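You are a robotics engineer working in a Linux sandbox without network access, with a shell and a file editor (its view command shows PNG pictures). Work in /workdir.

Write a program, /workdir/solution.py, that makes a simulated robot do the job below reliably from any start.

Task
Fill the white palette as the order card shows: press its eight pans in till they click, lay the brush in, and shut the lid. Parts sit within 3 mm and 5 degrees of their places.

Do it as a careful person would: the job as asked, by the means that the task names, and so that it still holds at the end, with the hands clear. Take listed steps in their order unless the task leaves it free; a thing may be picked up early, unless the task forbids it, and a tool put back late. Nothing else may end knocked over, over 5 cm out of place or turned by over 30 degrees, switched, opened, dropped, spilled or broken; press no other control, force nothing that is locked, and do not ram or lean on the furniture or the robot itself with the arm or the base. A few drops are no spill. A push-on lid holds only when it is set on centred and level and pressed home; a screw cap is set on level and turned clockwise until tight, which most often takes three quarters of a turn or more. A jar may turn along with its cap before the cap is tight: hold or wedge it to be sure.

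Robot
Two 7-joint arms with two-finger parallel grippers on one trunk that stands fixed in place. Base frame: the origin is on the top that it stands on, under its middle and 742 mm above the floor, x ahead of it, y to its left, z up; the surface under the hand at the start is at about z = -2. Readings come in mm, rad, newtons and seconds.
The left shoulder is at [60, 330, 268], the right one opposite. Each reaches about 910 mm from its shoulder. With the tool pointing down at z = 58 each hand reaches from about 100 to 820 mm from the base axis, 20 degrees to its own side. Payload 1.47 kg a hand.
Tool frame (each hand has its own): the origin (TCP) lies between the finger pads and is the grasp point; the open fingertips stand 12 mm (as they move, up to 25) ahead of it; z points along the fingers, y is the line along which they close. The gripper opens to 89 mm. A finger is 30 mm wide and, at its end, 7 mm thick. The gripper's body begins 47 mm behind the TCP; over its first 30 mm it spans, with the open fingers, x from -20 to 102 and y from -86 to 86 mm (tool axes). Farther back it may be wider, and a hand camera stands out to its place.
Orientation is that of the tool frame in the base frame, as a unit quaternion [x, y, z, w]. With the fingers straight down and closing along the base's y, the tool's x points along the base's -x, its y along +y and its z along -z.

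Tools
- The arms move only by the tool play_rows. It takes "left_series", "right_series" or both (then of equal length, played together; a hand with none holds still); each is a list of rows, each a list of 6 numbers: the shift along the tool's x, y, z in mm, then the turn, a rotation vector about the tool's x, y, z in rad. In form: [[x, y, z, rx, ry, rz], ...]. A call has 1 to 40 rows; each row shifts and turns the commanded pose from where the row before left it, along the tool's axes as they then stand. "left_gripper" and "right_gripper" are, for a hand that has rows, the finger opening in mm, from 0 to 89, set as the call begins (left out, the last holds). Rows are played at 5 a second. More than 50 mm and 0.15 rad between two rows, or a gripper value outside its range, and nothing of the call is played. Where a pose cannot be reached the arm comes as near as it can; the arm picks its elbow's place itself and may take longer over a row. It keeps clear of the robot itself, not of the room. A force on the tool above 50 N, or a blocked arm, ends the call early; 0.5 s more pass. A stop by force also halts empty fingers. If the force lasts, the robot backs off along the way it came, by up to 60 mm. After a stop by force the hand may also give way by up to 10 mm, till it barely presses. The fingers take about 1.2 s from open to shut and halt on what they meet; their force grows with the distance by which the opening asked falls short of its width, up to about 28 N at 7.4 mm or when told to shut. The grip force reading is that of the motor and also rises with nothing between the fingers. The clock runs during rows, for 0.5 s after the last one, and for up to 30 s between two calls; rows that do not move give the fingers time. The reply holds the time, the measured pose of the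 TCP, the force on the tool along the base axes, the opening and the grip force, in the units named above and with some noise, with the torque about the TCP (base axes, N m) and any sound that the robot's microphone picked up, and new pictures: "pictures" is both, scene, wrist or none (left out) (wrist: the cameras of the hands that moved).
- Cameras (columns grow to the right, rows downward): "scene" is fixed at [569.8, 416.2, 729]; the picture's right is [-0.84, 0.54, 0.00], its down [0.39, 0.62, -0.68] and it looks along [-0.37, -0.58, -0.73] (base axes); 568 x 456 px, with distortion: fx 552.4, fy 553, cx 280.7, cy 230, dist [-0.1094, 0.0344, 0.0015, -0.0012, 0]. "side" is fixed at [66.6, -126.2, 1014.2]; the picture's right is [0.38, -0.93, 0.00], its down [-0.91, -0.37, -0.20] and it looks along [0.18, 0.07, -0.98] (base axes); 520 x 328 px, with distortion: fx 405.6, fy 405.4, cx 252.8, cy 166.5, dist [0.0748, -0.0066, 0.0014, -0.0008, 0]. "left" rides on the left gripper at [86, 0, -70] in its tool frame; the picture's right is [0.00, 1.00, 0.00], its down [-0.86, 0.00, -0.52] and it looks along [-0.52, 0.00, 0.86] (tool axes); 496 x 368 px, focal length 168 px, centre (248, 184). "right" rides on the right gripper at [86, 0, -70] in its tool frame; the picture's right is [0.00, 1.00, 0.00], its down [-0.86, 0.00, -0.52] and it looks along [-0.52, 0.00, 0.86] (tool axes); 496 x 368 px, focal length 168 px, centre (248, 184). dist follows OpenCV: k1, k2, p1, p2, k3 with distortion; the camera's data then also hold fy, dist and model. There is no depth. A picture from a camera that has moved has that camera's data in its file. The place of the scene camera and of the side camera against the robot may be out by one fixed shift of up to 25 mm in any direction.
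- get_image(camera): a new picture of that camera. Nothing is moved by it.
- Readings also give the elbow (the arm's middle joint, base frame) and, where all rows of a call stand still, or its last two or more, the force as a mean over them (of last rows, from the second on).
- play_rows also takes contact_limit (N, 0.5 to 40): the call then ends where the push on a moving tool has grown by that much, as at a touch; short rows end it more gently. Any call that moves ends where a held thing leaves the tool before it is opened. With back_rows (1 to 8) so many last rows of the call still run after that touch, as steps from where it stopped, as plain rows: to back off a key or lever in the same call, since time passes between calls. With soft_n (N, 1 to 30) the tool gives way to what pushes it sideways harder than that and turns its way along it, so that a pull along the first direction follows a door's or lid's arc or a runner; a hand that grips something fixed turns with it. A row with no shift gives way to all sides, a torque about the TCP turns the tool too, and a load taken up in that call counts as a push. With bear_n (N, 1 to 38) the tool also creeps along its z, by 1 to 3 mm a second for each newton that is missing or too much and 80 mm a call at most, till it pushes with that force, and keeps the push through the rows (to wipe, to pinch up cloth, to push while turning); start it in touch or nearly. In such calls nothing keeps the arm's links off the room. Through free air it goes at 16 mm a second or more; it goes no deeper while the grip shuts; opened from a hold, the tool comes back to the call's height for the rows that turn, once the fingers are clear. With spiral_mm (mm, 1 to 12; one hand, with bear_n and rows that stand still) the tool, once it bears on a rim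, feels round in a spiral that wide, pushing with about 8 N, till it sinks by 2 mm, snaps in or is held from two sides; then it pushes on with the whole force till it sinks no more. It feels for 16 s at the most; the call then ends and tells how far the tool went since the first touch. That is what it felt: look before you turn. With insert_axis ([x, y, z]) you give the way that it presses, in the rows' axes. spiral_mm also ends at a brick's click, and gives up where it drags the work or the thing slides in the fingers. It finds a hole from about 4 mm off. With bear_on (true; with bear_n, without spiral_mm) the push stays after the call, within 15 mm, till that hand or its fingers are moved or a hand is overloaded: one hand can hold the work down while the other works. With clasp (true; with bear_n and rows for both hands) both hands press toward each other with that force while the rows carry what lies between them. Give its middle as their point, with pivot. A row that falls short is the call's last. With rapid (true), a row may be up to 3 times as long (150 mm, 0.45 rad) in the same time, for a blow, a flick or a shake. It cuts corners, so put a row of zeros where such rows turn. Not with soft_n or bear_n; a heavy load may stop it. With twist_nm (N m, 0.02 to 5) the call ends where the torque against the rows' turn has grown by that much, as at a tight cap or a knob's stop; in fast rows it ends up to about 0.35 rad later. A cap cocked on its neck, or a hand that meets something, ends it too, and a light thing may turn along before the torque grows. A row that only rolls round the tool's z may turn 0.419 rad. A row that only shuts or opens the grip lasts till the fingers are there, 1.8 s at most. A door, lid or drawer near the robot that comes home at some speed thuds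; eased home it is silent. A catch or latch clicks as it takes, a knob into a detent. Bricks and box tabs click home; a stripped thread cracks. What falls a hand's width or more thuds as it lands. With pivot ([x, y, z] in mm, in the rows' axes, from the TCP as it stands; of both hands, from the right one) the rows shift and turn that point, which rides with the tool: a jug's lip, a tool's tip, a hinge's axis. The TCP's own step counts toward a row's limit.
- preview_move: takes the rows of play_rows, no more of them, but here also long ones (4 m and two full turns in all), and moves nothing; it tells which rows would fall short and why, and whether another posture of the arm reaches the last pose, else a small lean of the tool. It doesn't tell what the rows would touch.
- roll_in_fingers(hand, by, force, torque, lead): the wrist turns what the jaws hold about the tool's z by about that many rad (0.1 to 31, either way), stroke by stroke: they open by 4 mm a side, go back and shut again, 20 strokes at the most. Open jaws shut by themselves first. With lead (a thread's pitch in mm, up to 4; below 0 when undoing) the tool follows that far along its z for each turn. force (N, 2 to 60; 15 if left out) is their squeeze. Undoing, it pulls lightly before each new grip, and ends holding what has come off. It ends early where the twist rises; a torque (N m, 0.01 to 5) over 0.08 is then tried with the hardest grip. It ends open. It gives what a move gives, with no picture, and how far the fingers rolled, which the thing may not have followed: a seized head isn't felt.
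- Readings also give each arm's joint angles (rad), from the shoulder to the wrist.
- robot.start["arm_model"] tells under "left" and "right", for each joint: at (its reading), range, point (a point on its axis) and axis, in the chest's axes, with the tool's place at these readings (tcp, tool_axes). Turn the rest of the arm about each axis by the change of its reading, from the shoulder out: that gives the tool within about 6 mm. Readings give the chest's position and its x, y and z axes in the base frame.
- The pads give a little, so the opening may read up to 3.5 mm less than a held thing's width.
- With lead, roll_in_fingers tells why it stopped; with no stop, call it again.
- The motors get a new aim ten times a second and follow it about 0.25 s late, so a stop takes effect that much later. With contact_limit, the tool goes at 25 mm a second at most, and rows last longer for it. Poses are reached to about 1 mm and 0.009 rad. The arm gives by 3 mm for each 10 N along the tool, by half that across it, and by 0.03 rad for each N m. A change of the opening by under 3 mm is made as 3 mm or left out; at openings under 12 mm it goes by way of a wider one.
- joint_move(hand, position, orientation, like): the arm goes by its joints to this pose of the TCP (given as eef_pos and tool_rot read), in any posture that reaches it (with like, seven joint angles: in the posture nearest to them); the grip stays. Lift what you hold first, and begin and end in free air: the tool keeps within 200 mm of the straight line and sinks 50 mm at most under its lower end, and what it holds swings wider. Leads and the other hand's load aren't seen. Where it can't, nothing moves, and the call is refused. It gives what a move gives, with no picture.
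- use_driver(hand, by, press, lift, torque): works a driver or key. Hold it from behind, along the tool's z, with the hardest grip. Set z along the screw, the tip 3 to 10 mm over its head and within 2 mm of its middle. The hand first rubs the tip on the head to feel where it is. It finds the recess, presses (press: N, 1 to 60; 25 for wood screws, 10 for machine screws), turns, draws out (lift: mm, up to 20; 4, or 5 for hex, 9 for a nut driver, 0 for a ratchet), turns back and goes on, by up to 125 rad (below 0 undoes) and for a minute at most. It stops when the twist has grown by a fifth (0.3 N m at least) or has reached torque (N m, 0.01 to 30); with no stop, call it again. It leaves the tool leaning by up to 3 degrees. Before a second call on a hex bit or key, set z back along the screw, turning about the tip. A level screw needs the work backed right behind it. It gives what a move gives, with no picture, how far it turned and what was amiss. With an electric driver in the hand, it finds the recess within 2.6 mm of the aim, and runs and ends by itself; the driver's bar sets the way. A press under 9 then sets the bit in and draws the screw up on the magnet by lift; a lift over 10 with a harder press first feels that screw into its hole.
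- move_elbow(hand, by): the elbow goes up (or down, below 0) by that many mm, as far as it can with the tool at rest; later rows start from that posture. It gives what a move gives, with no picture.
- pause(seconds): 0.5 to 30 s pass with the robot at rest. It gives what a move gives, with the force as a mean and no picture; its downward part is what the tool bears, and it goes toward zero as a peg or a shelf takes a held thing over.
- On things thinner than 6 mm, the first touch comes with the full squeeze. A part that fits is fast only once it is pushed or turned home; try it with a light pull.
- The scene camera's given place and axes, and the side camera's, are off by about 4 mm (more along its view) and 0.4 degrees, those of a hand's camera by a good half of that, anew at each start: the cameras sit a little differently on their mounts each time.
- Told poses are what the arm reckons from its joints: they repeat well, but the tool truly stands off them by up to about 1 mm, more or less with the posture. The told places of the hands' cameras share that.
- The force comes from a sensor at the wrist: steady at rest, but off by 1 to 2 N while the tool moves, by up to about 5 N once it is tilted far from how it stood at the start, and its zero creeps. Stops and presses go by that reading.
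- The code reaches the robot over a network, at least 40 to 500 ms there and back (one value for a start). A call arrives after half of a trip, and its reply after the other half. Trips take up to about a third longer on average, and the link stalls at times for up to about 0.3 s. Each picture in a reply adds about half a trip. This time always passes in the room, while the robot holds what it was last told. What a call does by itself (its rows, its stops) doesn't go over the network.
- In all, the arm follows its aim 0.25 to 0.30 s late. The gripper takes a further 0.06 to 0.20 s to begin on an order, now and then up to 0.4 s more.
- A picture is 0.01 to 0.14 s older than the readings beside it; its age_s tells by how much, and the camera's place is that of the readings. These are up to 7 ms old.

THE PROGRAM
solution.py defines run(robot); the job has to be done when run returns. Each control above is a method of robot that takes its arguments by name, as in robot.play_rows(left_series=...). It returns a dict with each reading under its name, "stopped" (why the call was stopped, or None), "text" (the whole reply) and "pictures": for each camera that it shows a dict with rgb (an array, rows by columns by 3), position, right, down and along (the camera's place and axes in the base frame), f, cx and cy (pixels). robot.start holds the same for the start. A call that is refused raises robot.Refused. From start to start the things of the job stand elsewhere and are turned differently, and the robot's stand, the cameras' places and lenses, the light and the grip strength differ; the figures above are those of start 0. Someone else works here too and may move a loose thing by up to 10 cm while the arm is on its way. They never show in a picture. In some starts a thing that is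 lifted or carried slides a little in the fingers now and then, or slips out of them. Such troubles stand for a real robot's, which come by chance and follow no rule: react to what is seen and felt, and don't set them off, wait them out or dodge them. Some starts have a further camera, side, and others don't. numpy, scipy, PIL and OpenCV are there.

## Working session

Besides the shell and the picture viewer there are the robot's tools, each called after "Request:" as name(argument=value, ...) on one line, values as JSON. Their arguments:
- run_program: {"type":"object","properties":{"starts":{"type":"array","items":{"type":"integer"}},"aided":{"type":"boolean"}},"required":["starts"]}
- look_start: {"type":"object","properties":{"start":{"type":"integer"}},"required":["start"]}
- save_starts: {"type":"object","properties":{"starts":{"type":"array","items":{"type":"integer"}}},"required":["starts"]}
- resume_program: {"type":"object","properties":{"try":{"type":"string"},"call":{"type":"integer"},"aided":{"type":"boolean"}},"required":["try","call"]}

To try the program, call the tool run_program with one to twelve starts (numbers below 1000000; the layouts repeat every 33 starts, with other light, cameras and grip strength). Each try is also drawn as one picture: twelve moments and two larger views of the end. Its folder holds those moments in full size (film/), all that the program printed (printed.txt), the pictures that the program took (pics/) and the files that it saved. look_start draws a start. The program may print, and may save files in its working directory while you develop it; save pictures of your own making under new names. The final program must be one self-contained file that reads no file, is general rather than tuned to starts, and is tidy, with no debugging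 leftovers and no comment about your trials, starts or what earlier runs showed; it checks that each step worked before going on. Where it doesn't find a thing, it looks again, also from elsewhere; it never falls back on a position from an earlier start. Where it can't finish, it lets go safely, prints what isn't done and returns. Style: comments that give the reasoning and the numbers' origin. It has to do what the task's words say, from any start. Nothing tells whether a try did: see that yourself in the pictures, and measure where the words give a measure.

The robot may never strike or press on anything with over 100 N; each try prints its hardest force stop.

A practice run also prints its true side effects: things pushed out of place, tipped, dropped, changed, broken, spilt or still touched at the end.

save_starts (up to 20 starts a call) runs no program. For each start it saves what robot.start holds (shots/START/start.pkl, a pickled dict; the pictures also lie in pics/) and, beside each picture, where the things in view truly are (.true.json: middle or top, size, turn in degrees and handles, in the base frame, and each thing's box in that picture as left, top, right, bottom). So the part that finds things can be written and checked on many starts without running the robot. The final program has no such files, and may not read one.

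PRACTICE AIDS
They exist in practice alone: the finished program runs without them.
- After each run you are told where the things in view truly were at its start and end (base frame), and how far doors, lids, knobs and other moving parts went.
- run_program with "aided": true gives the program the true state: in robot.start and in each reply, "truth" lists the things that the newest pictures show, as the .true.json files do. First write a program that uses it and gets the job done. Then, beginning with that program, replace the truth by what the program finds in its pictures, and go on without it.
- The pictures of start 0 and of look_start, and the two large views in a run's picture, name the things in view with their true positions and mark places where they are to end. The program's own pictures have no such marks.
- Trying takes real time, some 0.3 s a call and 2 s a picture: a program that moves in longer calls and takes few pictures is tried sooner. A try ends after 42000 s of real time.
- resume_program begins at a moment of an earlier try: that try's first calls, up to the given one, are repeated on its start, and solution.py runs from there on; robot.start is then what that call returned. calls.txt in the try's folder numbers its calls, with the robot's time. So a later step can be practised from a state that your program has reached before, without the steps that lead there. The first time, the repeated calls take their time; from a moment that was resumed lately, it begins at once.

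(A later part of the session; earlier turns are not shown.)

Request:
run_program(starts=[267,268,269,270,271,272])

```text
start 267: the program ran to its end; ended at 638 s after 359 calls; force stops 0; side effects: none; picture: runs/049_start267/film.png
truly, at the start (base frame, mm): refill palette middle [322.0, -35.0, 6.0], turned -57.0 degrees; double brush middle [305.0, -228.0, 6.0], turned -174.0 degrees; white eyeshadow pan middle [201.0, 118.0, 5.0], turned 21.0 degrees; pink eyeshadow pan middle [330.0, 188.0, 5.0], turned 172.0 degrees; gold eyeshadow pan middle [137.0, 210.0, 5.0], turned 142.0 degrees; orange eyeshadow pan middle [159.0, -89.0, 5.0], turned -122.0 degrees; teal eyeshadow pan middle [244.0, 352.0, 5.0], turned 154.0 degrees; brown eyeshadow pan middle [100.0, -11.0, 5.0], turned 56.0 degrees; purple eyeshadow pan middle [269.0, 118.0, 5.0], turned 98.0 degrees; black eyeshadow pan middle [319.0, 272.0, 5.0], turned 106.0 degrees; order card middle [581.0, 13.0, 132.0], turned -105.0 degrees; refill palette lid middle [390.0, 8.0, 42.0], turned to 125.8 degrees (shut 0.0, open 135.0); carton of empty palettes middle [652.0, 429.0, 55.0], turned -109.0 degrees; green eyeshadow pan middle [217.0, -169.0, 5.0], turned -103.0 degrees; blue eyeshadow pan middle [253.0, 235.0, 5.0], turned -106.0 degrees
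truly, at the end (base frame, mm): refill palette middle [323.0, -35.0, 6.0], turned -57.0 degrees; double brush middle [341.0, -24.0, 9.0], turned 123.0 degrees; white eyeshadow pan middle [258.0, 23.0, 9.0], turned 123.0 degrees; pink eyeshadow pan middle [271.0, 3.0, 9.0], turned 123.0 degrees; gold eyeshadow pan middle [284.0, -17.0, 9.0], turned -57.0 degrees; orange eyeshadow pan middle [297.0, -37.0, 9.0], turned -57.0 degrees; teal eyeshadow pan middle [311.0, -57.0, 9.0], turned 122.0 degrees; brown eyeshadow pan middle [324.0, -78.0, 9.0], turned 123.0 degrees; purple eyeshadow pan middle [337.0, -98.0, 9.0], turned -57.0 degrees; black eyeshadow pan middle [350.0, -118.0, 9.0], turned 123.0 degrees
truly, parts that move: refill palette lid turns from 0 (shut) to 135 (open) degrees: 125.8 at the start, -0 to 135 on the way, -0 at the end
The palette is filled and shut.

start 268: the program ran to its end; ended at 676 s after 384 calls; force stops 0; side effects: none; picture: runs/049_start268/film.png
truly, at the start (base frame, mm): refill palette middle [340.0, -194.0, -1.0], turned 142.0 degrees; double brush middle [419.0, -482.0, -1.0], turned 44.0 degrees; white eyeshadow pan middle [444.0, -399.0, -2.0], turned 55.0 degrees; pink eyeshadow pan middle [288.0, 74.0, -2.0], turned 119.0 degrees; gold eyeshadow pan middle [45.0, -138.0, -2.0], turned -18.0 degrees; orange eyeshadow pan middle [155.0, -225.0, -2.0], turned 149.0 degrees; teal eyeshadow pan middle [88.0, -65.0, -2.0], turned 158.0 degrees; brown eyeshadow pan middle [255.0, -602.0, -2.0], turned 78.0 degrees; purple eyeshadow pan middle [155.0, -461.0, -2.0], turned -95.0 degrees; black eyeshadow pan middle [162.0, -102.0, -2.0], turned -1.0 degrees; order card middle [584.0, -57.0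, 125.0], turned -81.0 degrees; green eyeshadow pan middle [371.0, -438.0, -2.0], turned -76.0 degrees; brush stand middle [415.0, -550.0, 0.0], turned 16.0 degrees; blue eyeshadow pan middle [216.0, -63.0, -2.0], turned -79.0 degrees; refill palette lid middle [290.0, -257.0, 35.0], turned to 125.8 degrees (shut 0.0, open 135.0); carton of brushes middle [668.0, -598.0, 38.0], turned -67.0 degrees
truly, at the end (base frame, mm): refill palette middle [340.0, -194.0, -1.0], turned 142.0 degrees; double brush middle [326.0, -211.0, 2.0], turned 142.0 degrees; white eyeshadow pan middle [420.0, -227.0, 2.0], turned -37.0 degrees; pink eyeshadow pan middle [401.0, -213.0, 2.0], turned 142.0 degrees; gold eyeshadow pan middle [382.0, -198.0, 2.0], turned -38.0 degrees; orange eyeshadow pan middle [363.0, -183.0, 2.0], turned -38.0 degrees; teal eyeshadow pan middle [345.0, -168.0, 2.0], turned 142.0 degrees; brown eyeshadow pan middle [326.0, -154.0, 2.0], turned 142.0 degrees; purple eyeshadow pan middle [307.0, -139.0, 2.0], turned 142.0 degrees; black eyeshadow pan middle [288.0, -124.0, 2.0], turned 142.0 degrees; blotter cup middle [81.0, 737.0, 38.0], turned -58.0 degrees; carton of blotters middle [393.0, 642.0, 43.0], turned -87.0 degrees; tester bottle middle [9.0, 1197.0, 35.0], turned -70.0 degrees
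truly, parts that move: refill palette lid turns from 0 (shut) to 135 (open) degrees: 125.8 at the start, -0 to 129.9 on the way, -0 at the end
The palette is filled and shut.

start 269: the program ran to its end; ended at 691 s after 418 calls; force stops 0; side effects: none; picture: runs/049_start269/film.png
truly, at the start (base frame, mm): refill palette middle [196.0, -192.0, -1.0], turned 0.0 degrees; double brush middle [173.0, -385.0, -1.0], turned -172.0 degrees; white eyeshadow pan middle [295.0, -453.0, -2.0], turned 80.0 degrees; pink eyeshadow pan middle [228.0, 16.0, -2.0], turned 162.0 degrees; gold eyeshadow pan middle [31.0, -127.0, -2.0], turned 146.0 degrees; orange eyeshadow pan middle [133.0, -74.0, -2.0], turned -42.0 degrees; teal eyeshadow pan middle [304.0, -3.0, -2.0], turned -124.0 degrees; brown eyeshadow pan middle [361.0, -212.0, -2.0], turned 149.0 degrees; purple eyeshadow pan middle [240.0, -474.0, -2.0], turned -122.0 degrees; black eyeshadow pan middle [93.0, 22.0, -2.0], turned -114.0 degrees; order card middle [548.0, -143.0, 126.0], turned -78.0 degrees; refill palette lid middle [196.0, -111.0, 36.0], turned to 125.8 degrees (shut 0.0, open 135.0); blue eyeshadow pan middle [193.0, -40.0, -2.0], turned -79.0 degrees; brush stand middle [344.0, -530.0, 0.0], turned 12.0 degrees
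truly, at the end (base frame, mm): refill palette middle [196.0, -193.0, -1.0], turned 0.0 degrees; double brush middle [196.0, -171.0, 3.0], turned 0.0 degrees; white eyeshadow pan middle [112.0, -216.0, 2.0], turned -1.0 degrees; pink eyeshadow pan middle [136.0, -216.0, 2.0], turned -180.0 degrees; gold eyeshadow pan middle [160.0, -216.0, 2.0], turned -180.0 degrees; orange eyeshadow pan middle [184.0, -216.0, 2.0], turned 180.0 degrees; teal eyeshadow pan middle [208.0, -216.0, 2.0], turned -180.0 degrees; brown eyeshadow pan middle [232.0, -216.0, 2.0], turned 0.0 degrees; purple eyeshadow pan middle [256.0, -216.0, 2.0], turned 0.0 degrees; black eyeshadow pan middle [280.0, -216.0, 2.0], turned 0.0 degrees
truly, parts that move: refill palette lid turns from 0 (shut) to 135 (open) degrees: 125.8 at the start, -0 to 128.8 on the way, -0 at the end
The palette is filled and shut.

start 270: the program ran to its end; ended at 632 s after 388 calls; force stops 0; side effects: none; picture: runs/049_start270/film.png
truly, at the start (base frame, mm): refill palette middle [276.0, 109.0, 2.0], turned 3.0 degrees; double brush middle [411.0, -183.0, 2.0], turned 102.0 degrees; white eyeshadow pan middle [208.0, -5.0, 1.0], turned -129.0 degrees; pink eyeshadow pan middle [219.0, 232.0, 1.0], turned 49.0 degrees; gold eyeshadow pan middle [127.0, 39.0, 1.0], turned -60.0 degrees; orange eyeshadow pan middle [275.0, -6.0, 1.0], turned 124.0 degrees; teal eyeshadow pan middle [276.0, 395.0, 1.0], turned -41.0 degrees; brown eyeshadow pan middle [244.0, -130.0, 1.0], turned -68.0 degrees; purple eyeshadow pan middle [345.0, -354.0, 1.0], turned -63.0 degrees; black eyeshadow pan middle [22.0, 217.0, 1.0], turned 68.0 degrees; carton of empty palettes middle [489.0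, 490.0, 51.0], turned -91.0 degrees; order card middle [554.0, 109.0, 129.0], turned -91.0 degrees; green eyeshadow pan middle [265.0, -215.0, 1.0], turned -85.0 degrees; carton of brushes middle [533.0, -419.0, 41.0], turned -76.0 degrees; refill palette lid middle [272.0, 190.0, 39.0], turned to 125.8 degrees (shut 0.0, open 135.0); brush stand middle [247.0, -326.0, 4.0], turned 3.0 degrees
truly, at the end (base frame, mm): refill palette middle [276.0, 110.0, 2.0], turned 3.0 degrees; double brush middle [276.0, 131.0, 6.0], turned 3.0 degrees; white eyeshadow pan middle [193.0, 84.0, 5.0], turned -177.0 degrees; pink eyeshadow pan middle [217.0, 85.0, 5.0], turned 3.0 degrees; gold eyeshadow pan middle [241.0, 86.0, 5.0], turned -178.0 degrees; orange eyeshadow pan middle [265.0, 87.0, 5.0], turned -178.0 degrees; teal eyeshadow pan middle [289.0, 88.0, 5.0], turned -178.0 degrees; brown eyeshadow pan middle [313.0, 89.0, 5.0], turned 3.0 degrees; purple eyeshadow pan middle [337.0, 90.0, 5.0], turned -177.0 degrees; black eyeshadow pan middle [361.0, 91.0, 5.0], turned -177.0 degrees; carton of blotters middle [458.0, 848.0, 46.0], turned -96.0 degrees
truly, parts that move: refill palette lid turns from 0 (shut) to 135 (open) degrees: 125.8 at the start, -0 to 129.5 on the way, -0 at the end
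The palette is filled and shut.

start 271: the program ran to its end; ended at 634 s after 389 calls; force stops 0; side effects: none; picture: runs/049_start271/film.png
truly, at the start (base frame, mm): refill palette middle [132.0, -156.0, 4.0], turned -67.0 degrees; double brush middle [343.0, -298.0, 4.0], turned -96.0 degrees; white eyeshadow pan middle [393.0, -320.0, 3.0], turned -4.0 degrees; pink eyeshadow pan middle [118.0, 147.0, 3.0], turned 48.0 degrees; gold eyeshadow pan middle [182.0, 303.0, 3.0], turned 129.0 degrees; orange eyeshadow pan middle [271.0, -30.0, 3.0], turned 135.0 degrees; teal eyeshadow pan middle [324.0, -136.0, 3.0], turned 146.0 degrees; brown eyeshadow pan middle [242.0, 132.0, 3.0], turned -113.0 degrees; purple eyeshadow pan middle [383.0, -75.0, 3.0], turned -81.0 degrees; black eyeshadow pan middle [299.0, 57.0, 3.0], turned -23.0 degrees; carton of brushes middle [550.0, -526.0, 43.0], turned -77.0 degrees; brush stand middle [267.0, -424.0, 5.0], turned 2.0 degrees; green eyeshadow pan middle [289.0, -313.0, 3.0], turned -86.0 degrees; order card middle [547.0, -125.0, 130.0], turned -94.0 degrees; blue eyeshadow pan middle [208.0, 84.0, 3.0], turned -89.0 degrees; refill palette lid middle [206.0, -124.0, 41.0], turned to 125.8 degrees (shut 0.0, open 135.0)
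truly, at the end (base frame, mm): refill palette middle [132.0, -156.0, 4.0], turned -67.0 degrees; double brush middle [153.0, -148.0, 8.0], turned -67.0 degrees; white eyeshadow pan middle [78.0, -88.0, 7.0], turned 113.0 degrees; pink eyeshadow pan middle [88.0, -110.0, 7.0], turned 113.0 degrees; gold eyeshadow pan middle [97.0, -132.0, 7.0], turned -67.0 degrees; orange eyeshadow pan middle [107.0, -154.0, 7.0], turned 113.0 degrees; teal eyeshadow pan middle [116.0, -176.0, 7.0], turned -67.0 degrees; brown eyeshadow pan middle [126.0, -198.0, 7.0], turned -67.0 degrees; purple eyeshadow pan middle [135.0, -220.0, 7.0], turned -67.0 degrees; black eyeshadow pan middle [145.0, -242.0, 7.0], turned 113.0 degrees; blotter cup middle [225.0, 895.0, 43.0], turned -68.0 degrees
truly, parts that move: refill palette lid turns from 0 (shut) to 135 (open) degrees: 125.8 at the start, -0 to 130.1 on the way, -0 at the end
The palette is filled and shut.

start 272: the program ran to its end; ended at 642 s after 368 calls; force stops 0; side effects: none; picture: runs/049_start272/film.png
truly, at the start (base frame, mm): refill palette middle [377.0, 273.0, 3.0], turned 116.0 degrees; double brush middle [132.0, 46.0, 3.0], turned 62.0 degrees; white eyeshadow pan middle [190.0, -72.0, 2.0], turned -173.0 degrees; pink eyeshadow pan middle [379.0, 95.0, 2.0], turned -98.0 degrees; gold eyeshadow pan middle [136.0, 198.0, 2.0], turned 129.0 degrees; orange eyeshadow pan middle [233.0, 62.0, 2.0], turned 21.0 degrees; teal eyeshadow pan middle [273.0, 144.0, 2.0], turned 96.0 degrees; brown eyeshadow pan middle [391.0, -71.0, 2.0], turned 107.0 degrees; purple eyeshadow pan middle [92.0, -56.0, 2.0], turned -179.0 degrees; black eyeshadow pan middle [216.0, 482.0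, 2.0], turned -144.0 degrees; order card middle [595.0, 5.0, 130.0], turned -97.0 degrees; carton of empty palettes middle [615.0, 549.0, 52.0], turned -103.0 degrees; refill palette lid middle [305.0, 237.0, 40.0], turned to 125.8 degrees (shut 0.0, open 135.0); blue eyeshadow pan middle [238.0, 317.0, 2.0], turned -100.0 degrees; green eyeshadow pan middle [242.0, -89.0, 2.0], turned -97.0 degrees; brush stand middle [200.0, -193.0, 5.0], turned -9.0 degrees
truly, at the end (base frame, mm): refill palette middle [378.0, 273.0, 3.0], turned 116.0 degrees; double brush middle [358.0, 263.0, 7.0], turned 116.0 degrees; white eyeshadow pan middle [435.0, 208.0, 6.0], turned -64.0 degrees; pink eyeshadow pan middle [425.0, 230.0, 6.0], turned -64.0 degrees; gold eyeshadow pan middle [414.0, 251.0, 6.0], turned -64.0 degrees; orange eyeshadow pan middle [403.0, 273.0, 6.0], turned -64.0 degrees; teal eyeshadow pan middle [393.0, 294.0, 6.0], turned -64.0 degrees; brown eyeshadow pan middle [382.0, 316.0, 6.0], turned 116.0 degrees; purple eyeshadow pan middle [372.0, 337.0, 6.0], turned -64.0 degrees; black eyeshadow pan middle [361.0, 359.0, 6.0], turned -64.0 degrees
truly, parts that move: refill palette lid turns from 0 (shut) to 135 (open) degrees: 125.8 at the start, -0 to 130.1 on the way, -0 at the end
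The palette is filled and shut.
```

```bash
cd /workdir && ls runs/049_start267 && grep -n "^def \|^class " solution.py | head -150 && sed -n 1,60p solution.py
```

```text
calls.txt
film
film.png
pics
printed.txt
solution.py
43:class Setback(Exception):
66:def turn(axis, angle):
78:def wrap(angle, period=2 * np.pi):
82:def heading(vector):
86:def pointing_down(yaw, tilt=0.):
91:def finger_reach(opening):
96:def low_corner(R, opening):
101:def link_frames(hand, q):
112:def postures(hand, p, R, step=.03):
150:def strain(q):
155:def plain_posture(hand, p, R):
160:def nearest_posture(hand, p, R, like):
165:def capsule(a, b, radius):
185:def hand_spheres(opening):
197:def placed(spheres, p, R):
201:def arm_spheres(hand, q, tool):
213:class Box:
237:def box_distance(points, boxes):
247:def sphere_gap(a, radii_a, b, radii_b):
264:class Room:
343:def best_posture(room, hand, p, R, tool, ignore=(), wanted=12.):
364:def follow(room, hand, q, R, points, tool, ignore=(), least=0.):
375:def between(hand, a, b):
382:def short_legs(hand, a, b):
395:def find_way(room, hand, goal, tool, spare, refused):
455:def parks(room, hand):
460:class Reach:
470:def plan_reach(room, hand, p, R, opening, ignore=(), back=40.):
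492:class Grip:
524:def cheapest(options):
528:def press_pose(room, well, grip):
536:def plan_places(room, well, hands=HANDS):
557:def fingertips(p, R, opening):
564:def plan_pick(room, name, hand, grip):
577:def plan_onward_pick(room, name, places):
596:def plan_any_pick(room, name, limit):
610:def lies_flat(room, name):
619:def plan_fetch(room, name, well):
645:def spot_name(point):
649:def plan_aside(room, held, carried):
674:def lid_push(room, angle, closing, u, R):
683:def plan_lid(room, target):
715:def rows_through(start, poses):
723:class Arms:
882:def hull_points(box):
889:def grid(origin, first, second, first_ticks, second_ticks):
894:class View:
945:def lookup(image, pixels):
952:def edge(a, b, bright, spacing=2.):
961:def find_edges(view, grey, mask, edges, reach):
981:def fit_outline(sights, outline, start, leeway, reaches):
1004:def camera_error(view):
1046:def tone(colour):
1052:def table_colour(view, room, known=None):
1063:def label(view, table):
1079:def label_values(**parts):
1083:def powder_labels(name):
1088:def lid_frame(room):
1096:class TopView:
1173:def patch(size, middle=(0, 0), spacing=3.):
1179:def border(size, spacing=3.):
1184:def find_thing(top, name, near=None, on_table=True):
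1226:def has_rim(view, pan):
1243:def find_face(top, size, where, favour, square, square_yaw):
1271:def find_dropped_pan(views, room, name, low, high, hidden):
1299:def shows_white(views, pan):
1313:def faces_forward(views, pan, name):
1327:def find_held_pan(view, pan):
1341:def measure_brush(view, brush):
1355:def find_palette(top, filled):
1369:def rectangle(middle, size, bright):
1376:def fit_palette(views, room, palette, hidden=()):
1404:def find_lid_angle(views, room):
1425:def card_at(distance, yaw, along=0.):
1431:def find_card(views, table):
1464:def read_card(views, face):
1482:def find_cartons(views, table, low, high):
1516:def card_block(face, width=CARD_WIDTH):
1520:class Eyes:
1782:class Job:
2205:def run(robot):
"""Fill the eyeshadow palette as the order card shows, lay the brush in and shut the lid.

Lengths are in mm, angles in rad and forces in N. The file has four parts:
geometry of the arms, motion planning, vision, and the job itself.
"""
import collections
import contextlib
import copy
import itertools

import cv2
import numpy as np
from scipy import ndimage
from scipy.optimize import least_squares, linear_sum_assignment
from scipy.sparse.csgraph import dijkstra
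from scipy.spatial.transform import Rotation
from scipy.special import ndtr

# ---------------------------------------------------------------------------------------------
# Sizes of the parts, measured in close-up pictures and by touch. The palette's frame has its
# origin on the table under the middle of the deck, u along the row of wells, v toward the hinge.
# ---------------------------------------------------------------------------------------------
DECK = np.array([206., 92., 8.])
WELL = np.array([21., 35.])
WELL_U = np.arange(-84., 85., 24.)
WELL_V = -22.5
TROUGH = np.array([132.4, 40.])
TROUGH_V = 22.3
HINGE = np.array([0., 47., 9.5])
LID_LENGTH, LID_THICKNESS = 93., 9.5
LID_OPEN, LID_STOP = np.radians([126, 135])
PAN = np.array([20., 34., 10.])
BRUSH = np.array([128., 12., 12.])
HANDLE = np.array([70., 12.])
BRUSH_STAND = np.array([70., 36., 15.])
CARD_WIDTH, CARD_LENGTH, CARD_SLOPE = 420., 300., np.radians(62)
SWATCH = np.array([36., 64.])
SWATCH_U, SWATCH_V = 44.5 * np.arange(-3.5, 4), 132.  # on the card's face, from the middle of its foot

UP = np.array([0., 0., 1.])


class Setback(Exception):
    """A step didn't work out; the job takes a new look and tries again."""


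# =============================================================================================
# Geometry of the arms
# =============================================================================================
# From robot.start["arm_model"]: joints turn about z and y by turns, LINKS leads from each joint
# to the next, and the left arm is the right one's mirror image.
HANDS = ('left', 'right')
OTHER = {'left': 'right', 'right': 'left'}
SIDE = {'left': 1., 'right': -1.}
SHOULDER = {hand: np.array([60., 330. * SIDE[hand], 268.]) for hand in HANDS}
SENSE = {'left': np.array([-1., 1, -1, 1, -1, 1, -1]), 'right': np.ones(7)}
LINKS = np.array([[0, 0, 0], [0, 0, 0], [0, 0, 293], [52.5, 0, 0], [-77.5, 0, 342.5], [0, 0, 0],
                  [-76, 0, 97]])
TOOL_LENGTH = 149.8
JOINT_MIN = np.array([-3.054, -2.024, -3.054, -.052, -3.054, -1.658, -3.054])
```

View /workdir/runs/049_start272/film.png

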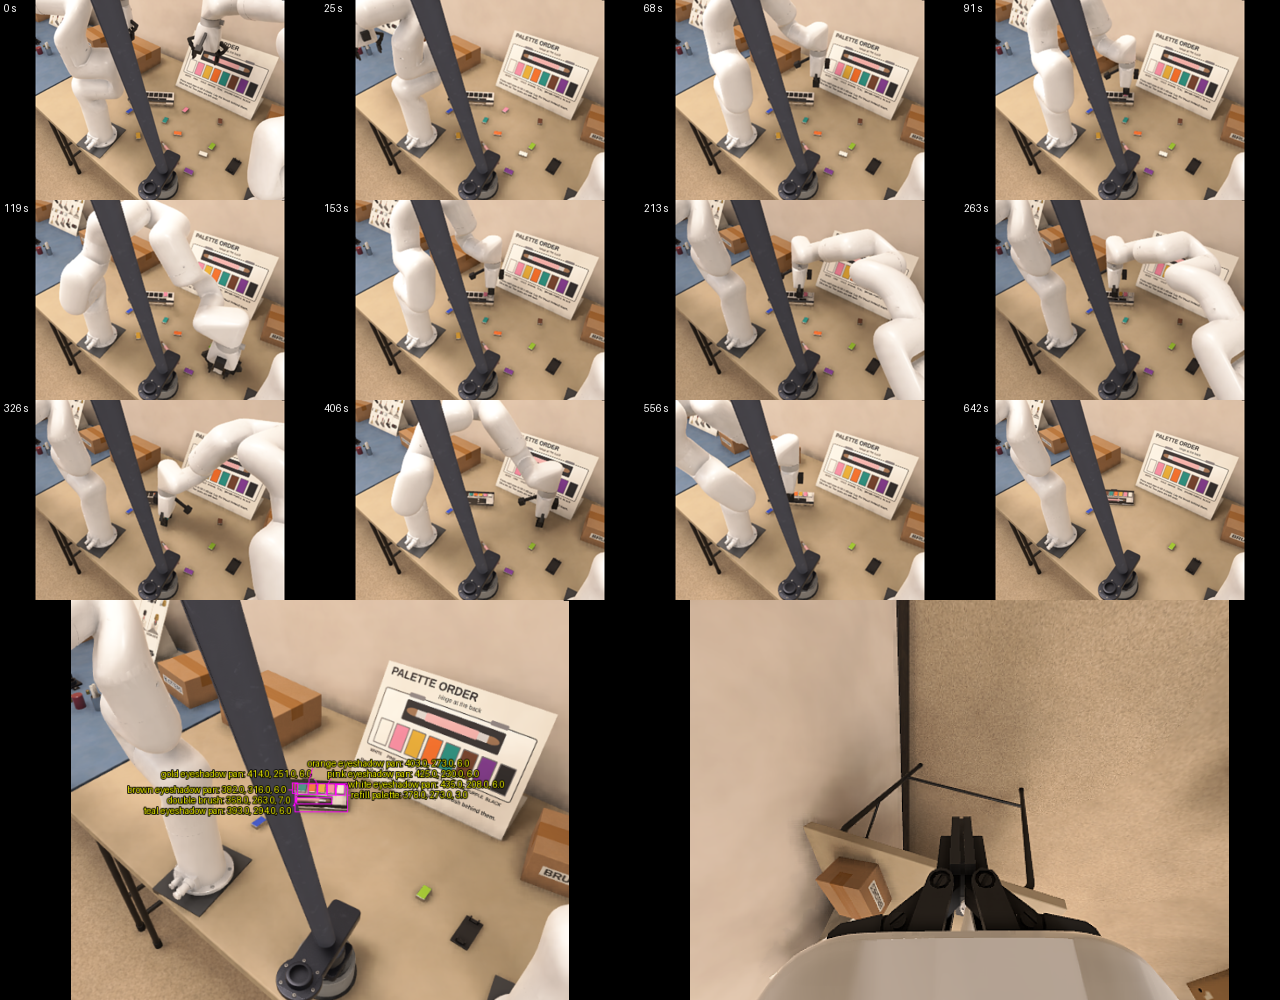

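Request:
run_program(starts=[273,274,275,276,277,278,279,280,281,282])

```text
start 273: the program ran to its end; ended at 561 s after 347 calls; force stops 0; side effects: none; picture: runs/050_start273/film.png
truly, at the start (base frame, mm): refill palette middle [285.0, 184.0, -1.0], turned -72.0 degrees; double brush middle [116.0, -238.0, -1.0], turned -30.0 degrees; white eyeshadow pan middle [194.0, 14.0, -2.0], turned -153.0 degrees; pink eyeshadow pan middle [405.0, 450.0, -2.0], turned -66.0 degrees; gold eyeshadow pan middle [217.0, 478.0, -2.0], turned 27.0 degrees; orange eyeshadow pan middle [146.0, 174.0, -2.0], turned -9.0 degrees; teal eyeshadow pan middle [294.0, 341.0, -2.0], turned 128.0 degrees; brown eyeshadow pan middle [332.0, -64.0, -2.0], turned -30.0 degrees; purple eyeshadow pan middle [340.0, 30.0, -2.0], turned -72.0 degrees; black eyeshadow pan middle [325.0, 555.0, -2.0], turned -92.0 degrees; refill palette lid middle [362.0, 209.0, 36.0], turned to 125.8 degrees (shut 0.0, open 135.0); green eyeshadow pan middle [249.0, -39.0, -2.0], turned -96.0 degrees; blue eyeshadow pan middle [234.0, 367.0, -2.0], turned -99.0 degrees; order card middle [591.0, 238.0, 126.0], turned -104.0 degrees; carton of empty palettes middle [605.0, 609.0, 48.0], turned -102.0 degrees; brush stand middle [209.0, -144.0, 0.0], turned -8.0 degrees
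truly, at the end (base frame, mm): refill palette middle [285.0, 184.0, -1.0], turned -72.0 degrees; double brush middle [306.0, 191.0, 3.0], turned -72.0 degrees; white eyeshadow pan middle [237.0, 257.0, 2.0], turned 108.0 degrees; pink eyeshadow pan middle [245.0, 234.0, 2.0], turned -72.0 degrees; gold eyeshadow pan middle [252.0, 211.0, 2.0], turned 108.0 degrees; orange eyeshadow pan middle [260.0, 189.0, 2.0], turned 108.0 degrees; teal eyeshadow pan middle [267.0, 166.0, 2.0], turned 108.0 degrees; brown eyeshadow pan middle [275.0, 143.0, 2.0], turned 108.0 degrees; purple eyeshadow pan middle [282.0, 120.0, 2.0], turned -72.0 degrees; black eyeshadow pan middle [289.0, 97.0, 2.0], turned -72.0 degrees
truly, parts that move: refill palette lid turns from 0 (shut) to 135 (open) degrees: 125.8 at the start, -0 to 130.6 on the way, -0 at the end
The palette is filled and shut.

start 274: the program ran to its end; ended at 615 s after 377 calls; force stops 0; side effects: none; picture: runs/050_start274/film.png
truly, at the start (base frame, mm): refill palette middle [263.0, -4.0, 4.0], turned -13.0 degrees; double brush middle [312.0, -390.0, 4.0], turned 78.0 degrees; white eyeshadow pan middle [329.0, -288.0, 3.0], turned -174.0 degrees; pink eyeshadow pan middle [35.0, 147.0, 3.0], turned 67.0 degrees; gold eyeshadow pan middle [245.0, 176.0, 3.0], turned -48.0 degrees; orange eyeshadow pan middle [141.0, -73.0, 3.0], turned -174.0 degrees; teal eyeshadow pan middle [335.0, 287.0, 3.0], turned -116.0 degrees; brown eyeshadow pan middle [102.0, -10.0, 3.0], turned 61.0 degrees; purple eyeshadow pan middle [158.0, -201.0, 3.0], turned 16.0 degrees; black eyeshadow pan middle [352.0, 157.0, 3.0], turned 145.0 degrees; order card middle [573.0, -86.0, 131.0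], turned -88.0 degrees; refill palette lid middle [281.0, 75.0, 41.0], turned to 125.8 degrees (shut 0.0, open 135.0); blue eyeshadow pan middle [243.0, 123.0, 3.0], turned -101.0 degrees; green eyeshadow pan middle [240.0, -283.0, 3.0], turned -98.0 degrees; carton of empty palettes middle [625.0, 348.0, 53.0], turned -104.0 degrees; brush stand middle [196.0, -387.0, 5.0], turned -10.0 degrees
truly, at the end (base frame, mm): refill palette middle [263.0, -4.0, 4.0], turned -13.0 degrees; double brush middle [268.0, 17.0, 8.0], turned -13.0 degrees; white eyeshadow pan middle [176.0, -7.0, 7.0], turned -13.0 degrees; pink eyeshadow pan middle [199.0, -12.0, 7.0], turned 166.0 degrees; gold eyeshadow pan middle [222.0, -18.0, 7.0], turned -13.0 degrees; orange eyeshadow pan middle [246.0, -23.0, 7.0], turned 167.0 degrees; teal eyeshadow pan middle [269.0, -29.0, 7.0], turned -13.0 degrees; brown eyeshadow pan middle [292.0, -34.0, 7.0], turned -13.0 degrees; purple eyeshadow pan middle [316.0, -40.0, 7.0], turned -13.0 degrees; black eyeshadow pan middle [339.0, -45.0, 7.0], turned -13.0 degrees
truly, parts that move: refill palette lid turns from 0 (shut) to 135 (open) degrees: 125.8 at the start, -0 to 127.9 on the way, -0 at the end
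The palette is filled and shut.

start 275: the program ran to its end; ended at 803 s after 403 calls; force stops 0; side effects: none; picture: runs/050_start275/film.png
truly, at the start (base frame, mm): refill palette middle [315.0, 198.0, 2.0], turned -171.0 degrees; double brush middle [225.0, -97.0, 12.0], turned 46.0 degrees; white eyeshadow pan middle [341.0, 79.0, 1.0], turned 15.0 degrees; pink eyeshadow pan middle [206.0, 394.0, 1.0], turned -160.0 degrees; gold eyeshadow pan middle [44.0, 175.0, 1.0], turned -1.0 degrees; orange eyeshadow pan middle [368.0, 301.0, 1.0], turned 64.0 degrees; teal eyeshadow pan middle [160.0, 255.0, 1.0], turned -46.0 degrees; brown eyeshadow pan middle [245.0, 16.0, 1.0], turned 104.0 degrees; purple eyeshadow pan middle [315.0, -273.0, 1.0], turned -75.0 degrees; black eyeshadow pan middle [213.0, 456.0, 1.0], turned -151.0 degrees; order card middle [584.0, 100.0, 129.0], turned -90.0 degrees; carton of empty palettes middle [523.0, 593.0, 51.0], turned -95.0 degrees; refill palette lid middle [327.0, 118.0, 39.0], turned to 125.8 degrees (shut 0.0, open 135.0); green eyeshadow pan middle [233.0, -92.0, 1.0], turned -80.0 degrees; carton of brushes middle [494.0, -317.0, 41.0], turned -80.0 degrees
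truly, at the end (base frame, mm): refill palette middle [317.0, 198.0, 2.0], turned -172.0 degrees; double brush middle [321.0, 175.0, 6.0], turned 8.0 degrees; white eyeshadow pan middle [397.0, 232.0, 5.0], turned -171.0 degrees; pink eyeshadow pan middle [373.0, 229.0, 5.0], turned -172.0 degrees; gold eyeshadow pan middle [349.0, 225.0, 5.0], turned -172.0 degrees; orange eyeshadow pan middle [325.0, 222.0, 5.0], turned 8.0 degrees; teal eyeshadow pan middle [302.0, 218.0, 5.0], turned 9.0 degrees; brown eyeshadow pan middle [278.0, 215.0, 5.0], turned -172.0 degrees; purple eyeshadow pan middle [254.0, 211.0, 5.0], turned 8.0 degrees; black eyeshadow pan middle [230.0, 208.0, 5.0], turned -172.0 degrees; blotter cup middle [239.0, 1119.0, 41.0], turned -71.0 degrees
truly, parts that move: refill palette lid turns from 0 (shut) to 135 (open) degrees: 125.8 at the start, -0 to 133.3 on the way, -0 at the end
Setback: the hand is stopped on its way to the brush one
The palette is filled and shut.

start 276: the program ran to its end; ended at 747 s after 418 calls; force stops 0; side effects: none; picture: runs/050_start276/film.png
truly, at the start (base frame, mm): refill palette middle [335.0, -81.0, 3.0], turned -175.0 degrees; double brush middle [267.0, -484.0, 2.0], turned -11.0 degrees; white eyeshadow pan middle [413.0, -221.0, 2.0], turned -179.0 degrees; pink eyeshadow pan middle [215.0, 161.0, 2.0], turned 160.0 degrees; gold eyeshadow pan middle [113.0, 86.0, 2.0], turned 135.0 degrees; orange eyeshadow pan middle [257.0, -187.0, 2.0], turned 146.0 degrees; teal eyeshadow pan middle [381.0, 83.0, 2.0], turned 104.0 degrees; brown eyeshadow pan middle [95.0, -181.0, 2.0], turned 88.0 degrees; purple eyeshadow pan middle [182.0, -151.0, 2.0], turned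 -25.0 degrees; black eyeshadow pan middle [332.0, 205.0, 2.0], turned -38.0 degrees; refill palette lid middle [342.0, -161.0, 39.0], turned to 125.8 degrees (shut 0.0, open 135.0); order card middle [596.0, -62.0, 129.0], turned -90.0 degrees; green eyeshadow pan middle [273.0, -347.0, 2.0], turned -87.0 degrees; carton of empty palettes middle [531.0, 346.0, 52.0], turned -93.0 degrees; brush stand middle [363.0, -470.0, 4.0], turned 20.0 degrees; blue eyeshadow pan middle [199.0, 53.0, 2.0], turned -90.0 degrees
truly, at the end (base frame, mm): refill palette middle [335.0, -81.0, 3.0], turned -175.0 degrees; double brush middle [337.0, -104.0, 7.0], turned 5.0 degrees; white eyeshadow pan middle [417.0, -51.0, 6.0], turned -175.0 degrees; pink eyeshadow pan middle [393.0, -53.0, 6.0], turned -175.0 degrees; gold eyeshadow pan middle [369.0, -55.0, 6.0], turned 5.0 degrees; orange eyeshadow pan middle [345.0, -58.0, 6.0], turned -174.0 degrees; teal eyeshadow pan middle [321.0, -60.0, 6.0], turned -175.0 degrees; brown eyeshadow pan middle [297.0, -62.0, 6.0], turned -175.0 degrees; purple eyeshadow pan middle [273.0, -64.0, 6.0], turned -175.0 degrees; black eyeshadow pan middle [249.0, -67.0, 6.0], turned 5.0 degrees; blotter cup middle [230.0, 863.0, 42.0], turned -69.0 degrees
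truly, parts that move: refill palette lid turns from 0 (shut) to 135 (open) degrees: 125.8 at the start, -0 to 130.5 on the way, -0 at the end
The palette is filled and shut.

start 277: the program ran to its end; ended at 649 s after 399 calls; force stops 0; side effects: none; picture: runs/050_start277/film.png
truly, at the start (base frame, mm): refill palette middle [397.0, 230.0, 0.0], turned 78.0 degrees; double brush middle [307.0, 67.0, 0.0], turned -27.0 degrees; white eyeshadow pan middle [317.0, -210.0, -1.0], turned -173.0 degrees; pink eyeshadow pan middle [347.0, 433.0, -1.0], turned 79.0 degrees; gold eyeshadow pan middle [391.0, 527.0, -1.0], turned -149.0 degrees; orange eyeshadow pan middle [153.0, -108.0, -1.0], turned 128.0 degrees; teal eyeshadow pan middle [212.0, 511.0, -1.0], turned -37.0 degrees; brown eyeshadow pan middle [254.0, 208.0, -1.0], turned 68.0 degrees; purple eyeshadow pan middle [149.0, 220.0, -1.0], turned 88.0 degrees; black eyeshadow pan middle [286.0, 307.0, -1.0], turned -78.0 degrees; blue eyeshadow pan middle [291.0, 359.0, -1.0], turned -101.0 degrees; order card middle [606.0, 100.0, 127.0], turned -92.0 degrees; refill palette lid middle [318.0, 247.0, 37.0], turned to 125.8 degrees (shut 0.0, open 135.0); carton of empty palettes middle [673.0, 585.0, 49.0], turned -104.0 degrees; green eyeshadow pan middle [289.0, -47.0, -1.0], turned -98.0 degrees; brush stand middle [245.0, -151.0, 1.0], turned -10.0 degrees
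truly, at the end (base frame, mm): refill palette middle [398.0, 231.0, 0.0], turned 78.0 degrees; double brush middle [377.0, 235.0, 4.0], turned -102.0 degrees; white eyeshadow pan middle [402.0, 144.0, 3.0], turned 77.0 degrees; pink eyeshadow pan middle [407.0, 168.0, 3.0], turned 78.0 degrees; gold eyeshadow pan middle [412.0, 191.0, 3.0], turned -102.0 degrees; orange eyeshadow pan middle [417.0, 215.0, 3.0], turned -102.0 degrees; teal eyeshadow pan middle [422.0, 238.0, 3.0], turned -102.0 degrees; brown eyeshadow pan middle [427.0, 261.0, 3.0], turned 78.0 degrees; purple eyeshadow pan middle [433.0, 285.0, 3.0], turned 78.0 degrees; black eyeshadow pan middle [438.0, 308.0, 3.0], turned 78.0 degrees
truly, parts that move: refill palette lid turns from 0 (shut) to 135 (open) degrees: 125.8 at the start, -0 to 131.9 on the way, -0 at the end
The palette is filled and shut.

start 278: the program ran to its end; ended at 790 s after 401 calls; force stops 0; side effects: none; picture: runs/050_start278/film.png
truly, at the start (base frame, mm): refill palette middle [316.0, -245.0, 4.0], turned 36.0 degrees; double brush middle [125.0, -506.0, 4.0], turned -57.0 degrees; white eyeshadow pan middle [156.0, -603.0, 3.0], turned 127.0 degrees; pink eyeshadow pan middle [126.0, -205.0, 3.0], turned 31.0 degrees; gold eyeshadow pan middle [180.0, -156.0, 3.0], turned -125.0 degrees; orange eyeshadow pan middle [434.0, -471.0, 3.0], turned 142.0 degrees; teal eyeshadow pan middle [31.0, 146.0, 3.0], turned 161.0 degrees; brown eyeshadow pan middle [152.0, -376.0, 3.0], turned -89.0 degrees; purple eyeshadow pan middle [194.0, -491.0, 3.0], turned -44.0 degrees; black eyeshadow pan middle [96.0, -91.0, 3.0], turned 37.0 degrees; order card middle [532.0, -54.0,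 131.0], turned -72.0 degrees; refill palette lid middle [269.0, -179.0, 41.0], turned to 125.8 degrees (shut 0.0, open 135.0); carton of empty palettes middle [406.0, 320.0, 53.0], turned -79.0 degrees; blue eyeshadow pan middle [155.0, -44.0, 3.0], turned -76.0 degrees
truly, at the end (base frame, mm): refill palette middle [316.0, -245.0, 4.0], turned 36.0 degrees; double brush middle [303.0, -227.0, 8.0], turned 36.0 degrees; white eyeshadow pan middle [261.0, -313.0, 7.0], turned 36.0 degrees; pink eyeshadow pan middle [280.0, -299.0, 7.0], turned -144.0 degrees; gold eyeshadow pan middle [300.0, -285.0, 7.0], turned 36.0 degrees; orange eyeshadow pan middle [319.0, -271.0, 7.0], turned 36.0 degrees; teal eyeshadow pan middle [339.0, -257.0, 7.0], turned 36.0 degrees; brown eyeshadow pan middle [358.0, -243.0, 7.0], turned -144.0 degrees; purple eyeshadow pan middle [378.0, -229.0, 7.0], turned 36.0 degrees; black eyeshadow pan middle [397.0, -215.0, 7.0], turned -144.0 degrees; blotter cup middle [-9.0, 750.0, 43.0], turned -55.0 degrees; carton of blotters middle [307.0, 666.0, 48.0], turned -84.0 degrees
truly, parts that move: refill palette lid turns from 0 (shut) to 135 (open) degrees: 125.8 at the start, -0 to 129 on the way, -0 at the end
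The palette is filled and shut.

start 279: the program ran to its end; ended at 826 s after 423 calls; force stops 0; side effects: none; picture: runs/050_start279/film.png
truly, at the start (base frame, mm): refill palette middle [358.0, 123.0, 2.0], turned -91.0 degrees; double brush middle [176.0, 4.0, 2.0], turned -4.0 degrees; white eyeshadow pan middle [99.0, -197.0, 1.0], turned 89.0 degrees; pink eyeshadow pan middle [334.0, 394.0, 1.0], turned -173.0 degrees; gold eyeshadow pan middle [280.0, 498.0, 1.0], turned -82.0 degrees; orange eyeshadow pan middle [162.0, -64.0, 1.0], turned -101.0 degrees; teal eyeshadow pan middle [174.0, 176.0, 1.0], turned -80.0 degrees; brown eyeshadow pan middle [290.0, -98.0, 1.0], turned -179.0 degrees; purple eyeshadow pan middle [248.0, 83.0, 1.0], turned -31.0 degrees; black eyeshadow pan middle [347.0, 514.0, 1.0], turned 144.0 degrees; refill palette lid middle [438.0, 121.0, 39.0], turned to 125.8 degrees (shut 0.0, open 135.0); order card middle [592.0, 197.0, 129.0], turned -105.0 degrees; green eyeshadow pan middle [237.0, -55.0, 1.0], turned -100.0 degrees; blue eyeshadow pan middle [255.0, 351.0, 1.0], turned -103.0 degrees; carton of empty palettes middle [645.0, 561.0, 51.0], turned -106.0 degrees; brush stand middle [189.0, -157.0, 3.0], turned -12.0 degrees
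truly, at the end (base frame, mm): refill palette middle [354.0, 121.0, 2.0], turned -88.0 degrees; double brush middle [375.0, 122.0, 6.0], turned -88.0 degrees; white eyeshadow pan middle [329.0, 205.0, 5.0], turned -88.0 degrees; pink eyeshadow pan middle [330.0, 181.0, 5.0], turned -89.0 degrees; gold eyeshadow pan middle [330.0, 157.0, 5.0], turned 92.0 degrees; orange eyeshadow pan middle [331.0, 133.0, 5.0], turned -88.0 degrees; teal eyeshadow pan middle [332.0, 109.0, 5.0], turned -89.0 degrees; brown eyeshadow pan middle [332.0, 85.0, 5.0], turned 92.0 degrees; purple eyeshadow pan middle [333.0, 61.0, 5.0], turned 92.0 degrees; black eyeshadow pan middle [334.0, 37.0, 5.0], turned 92.0 degrees
truly, parts that move: refill palette lid turns from 0 (shut) to 135 (open) degrees: 125.8 at the start, -0 to 135 on the way, -0 at the end
Setback: the load is gone
Setback: the fingers missed the brown one
The palette is filled and shut.

start 280: the program ran to its end; ended at 590 s after 356 calls; force stops 0; side effects: none; picture: runs/050_start280/film.png
truly, at the start (base frame, mm): refill palette middle [425.0, -105.0, 1.0], turned -85.0 degrees; double brush middle [164.0, -215.0, 1.0], turned 167.0 degrees; white eyeshadow pan middle [101.0, 26.0, 0.0], turned -153.0 degrees; pink eyeshadow pan middle [228.0, -16.0, 0.0], turned 57.0 degrees; gold eyeshadow pan middle [201.0, 269.0, 0.0], turned 21.0 degrees; orange eyeshadow pan middle [308.0, -35.0, 0.0], turned 59.0 degrees; teal eyeshadow pan middle [107.0, 182.0, 0.0], turned -81.0 degrees; brown eyeshadow pan middle [331.0, -470.0, 0.0], turned -153.0 degrees; purple eyeshadow pan middle [205.0, -284.0, 0.0], turned 3.0 degrees; black eyeshadow pan middle [260.0, 57.0, 0.0],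 turned -78.0 degrees; refill palette lid middle [505.0, -99.0, 38.0], turned to 125.8 degrees (shut 0.0, open 135.0); green eyeshadow pan middle [329.0, -291.0, 0.0], turned -79.0 degrees; order card middle [594.0, 28.0, 128.0], turned -74.0 degrees; carton of empty palettes middle [480.0, 433.0, 50.0], turned -85.0 degrees; brush stand middle [322.0, -403.0, 2.0], turned 9.0 degrees; blue eyeshadow pan middle [196.0, 93.0, 0.0], turned -82.0 degrees
truly, at the end (base frame, mm): refill palette middle [421.0, -105.0, 1.0], turned -88.0 degrees; double brush middle [442.0, -103.0, 5.0], turned 92.0 degrees; white eyeshadow pan middle [395.0, -22.0, 4.0], turned 92.0 degrees; pink eyeshadow pan middle [396.0, -46.0, 4.0], turned 92.0 degrees; gold eyeshadow pan middle [397.0, -70.0, 4.0], turned -87.0 degrees; orange eyeshadow pan middle [398.0, -94.0, 4.0], turned 92.0 degrees; teal eyeshadow pan middle [399.0, -118.0, 4.0], turned -88.0 degrees; brown eyeshadow pan middle [400.0, -142.0, 4.0], turned -88.0 degrees; purple eyeshadow pan middle [401.0, -166.0, 4.0], turned -88.0 degrees; black eyeshadow pan middle [401.0, -190.0, 4.0], turned -87.0 degrees; blotter cup middle [106.0, 899.0, 40.0], turned -61.0 degrees; carton of blotters middle [413.0, 787.0, 45.0], turned -90.0 degrees
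truly, parts that move: refill palette lid turns from 0 (shut) to 135 (open) degrees: 125.8 at the start, -0 to 133.4 on the way, -0 at the end
The palette is filled and shut.

start 281: the program ran to its end; ended at 806 s after 428 calls; force stops 0; side effects: none; picture: runs/050_start281/film.png
truly, at the start (base frame, mm): refill palette middle [268.0, 144.0, 2.0], turned 112.0 degrees; double brush middle [30.0, -109.0, 2.0], turned 157.0 degrees; white eyeshadow pan middle [347.0, -142.0, 1.0], turned -86.0 degrees; pink eyeshadow pan middle [440.0, 274.0, 1.0], turned 163.0 degrees; gold eyeshadow pan middle [287.0, 399.0, 1.0], turned -83.0 degrees; orange eyeshadow pan middle [433.0, 52.0, 1.0], turned 28.0 degrees; teal eyeshadow pan middle [137.0, 230.0, 1.0], turned -102.0 degrees; brown eyeshadow pan middle [184.0, 2.0, 1.0], turned -83.0 degrees; purple eyeshadow pan middle [106.0, -53.0, 1.0], turned -9.0 degrees; black eyeshadow pan middle [243.0, 532.0, 1.0], turned -158.0 degrees; refill palette lid middle [193.0, 115.0, 38.0], turned to 125.8 degrees (shut 0.0, open 135.0); green eyeshadow pan middle [266.0, -81.0, 1.0], turned -93.0 degrees; order card middle [620.0, 215.0, 128.0], turned -96.0 degrees; carton of empty palettes middle [590.0, 584.0, 51.0], turned -99.0 degrees; brush stand middle [232.0, -188.0, 3.0], turned -5.0 degrees; blue eyeshadow pan middle [231.0, 324.0, 1.0], turned -96.0 degrees
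truly, at the end (base frame, mm): refill palette middle [267.0, 146.0, 2.0], turned 112.0 degrees; double brush middle [246.0, 138.0, 6.0], turned 112.0 degrees; white eyeshadow pan middle [320.0, 76.0, 5.0], turned -68.0 degrees; pink eyeshadow pan middle [311.0, 98.0, 5.0], turned -68.0 degrees; gold eyeshadow pan middle [302.0, 121.0, 5.0], turned -68.0 degrees; orange eyeshadow pan middle [293.0, 143.0, 5.0], turned 112.0 degrees; teal eyeshadow pan middle [284.0, 165.0, 5.0], turned -68.0 degrees; brown eyeshadow pan middle [275.0, 187.0, 5.0], turned 112.0 degrees; purple eyeshadow pan middle [266.0, 210.0, 5.0], turned 112.0 degrees; black eyeshadow pan middle [257.0, 232.0, 5.0], turned 112.0 degrees
truly, parts that move: refill palette lid turns from 0 (shut) to 135 (open) degrees: 125.8 at the start, -0 to 131.6 on the way, -0 at the end
The palette is filled and shut.

start 282: the program ran to its end; ended at 851 s after 400 calls; force stops 0; side effects: none; picture: runs/050_start282/film.png
truly, at the start (base frame, mm): refill palette middle [168.0, 85.0, 0.0], turned -18.0 degrees; double brush middle [319.0, -55.0, 0.0], turned -162.0 degrees; white eyeshadow pan middle [249.0, -385.0, -1.0], turned 175.0 degrees; pink eyeshadow pan middle [188.0, 346.0, -1.0], turned -71.0 degrees; gold eyeshadow pan middle [214.0, 235.0, -1.0], turned -99.0 degrees; orange eyeshadow pan middle [249.0, -168.0, -1.0], turned -101.0 degrees; teal eyeshadow pan middle [360.0, 323.0, -1.0], turned -149.0 degrees; brown eyeshadow pan middle [50.0, -137.0, -1.0], turned 50.0 degrees; purple eyeshadow pan middle [98.0, -19.0, -1.0], turned -164.0 degrees; black eyeshadow pan middle [379.0, 150.0, -1.0], turned -14.0 degrees; order card middle [582.0,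 3.0, 127.0], turned -98.0 degrees; blotter cup middle [346.0, 983.0, 39.0], turned -77.0 degrees; refill palette lid middle [194.0, 161.0, 37.0], turned to 125.8 degrees (shut 0.0, open 135.0); green eyeshadow pan middle [222.0, -221.0, -1.0], turned -95.0 degrees; carton of blotters middle [609.0, 788.0, 44.0], turned -106.0 degrees; blue eyeshadow pan middle [204.0, 184.0, -1.0], turned -98.0 degrees
truly, at the end (base frame, mm): refill palette middle [169.0, 84.0, 0.0], turned -18.0 degrees; double brush middle [175.0, 106.0, 4.0], turned -18.0 degrees; white eyeshadow pan middle [82.0, 89.0, 3.0], turned -18.0 degrees; pink eyeshadow pan middle [105.0, 81.0, 3.0], turned 162.0 degrees; gold eyeshadow pan middle [127.0, 74.0, 3.0], turned -18.0 degrees; orange eyeshadow pan middle [150.0, 66.0, 3.0], turned 162.0 degrees; teal eyeshadow pan middle [173.0, 59.0, 3.0], turned -18.0 degrees; brown eyeshadow pan middle [196.0, 51.0, 3.0], turned -18.0 degrees; purple eyeshadow pan middle [219.0, 44.0, 3.0], turned -19.0 degrees; black eyeshadow pan middle [241.0, 36.0, 3.0], turned 162.0 degrees
truly, parts that move: refill palette lid turns from 0 (shut) to 135 (open) degrees: 125.8 at the start, -0 to 135 on the way, -0 at the end
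Setback: stopped (right hand): the held thing left the tool; the commanded pose is now the measured one
The palette is filled and shut.
```

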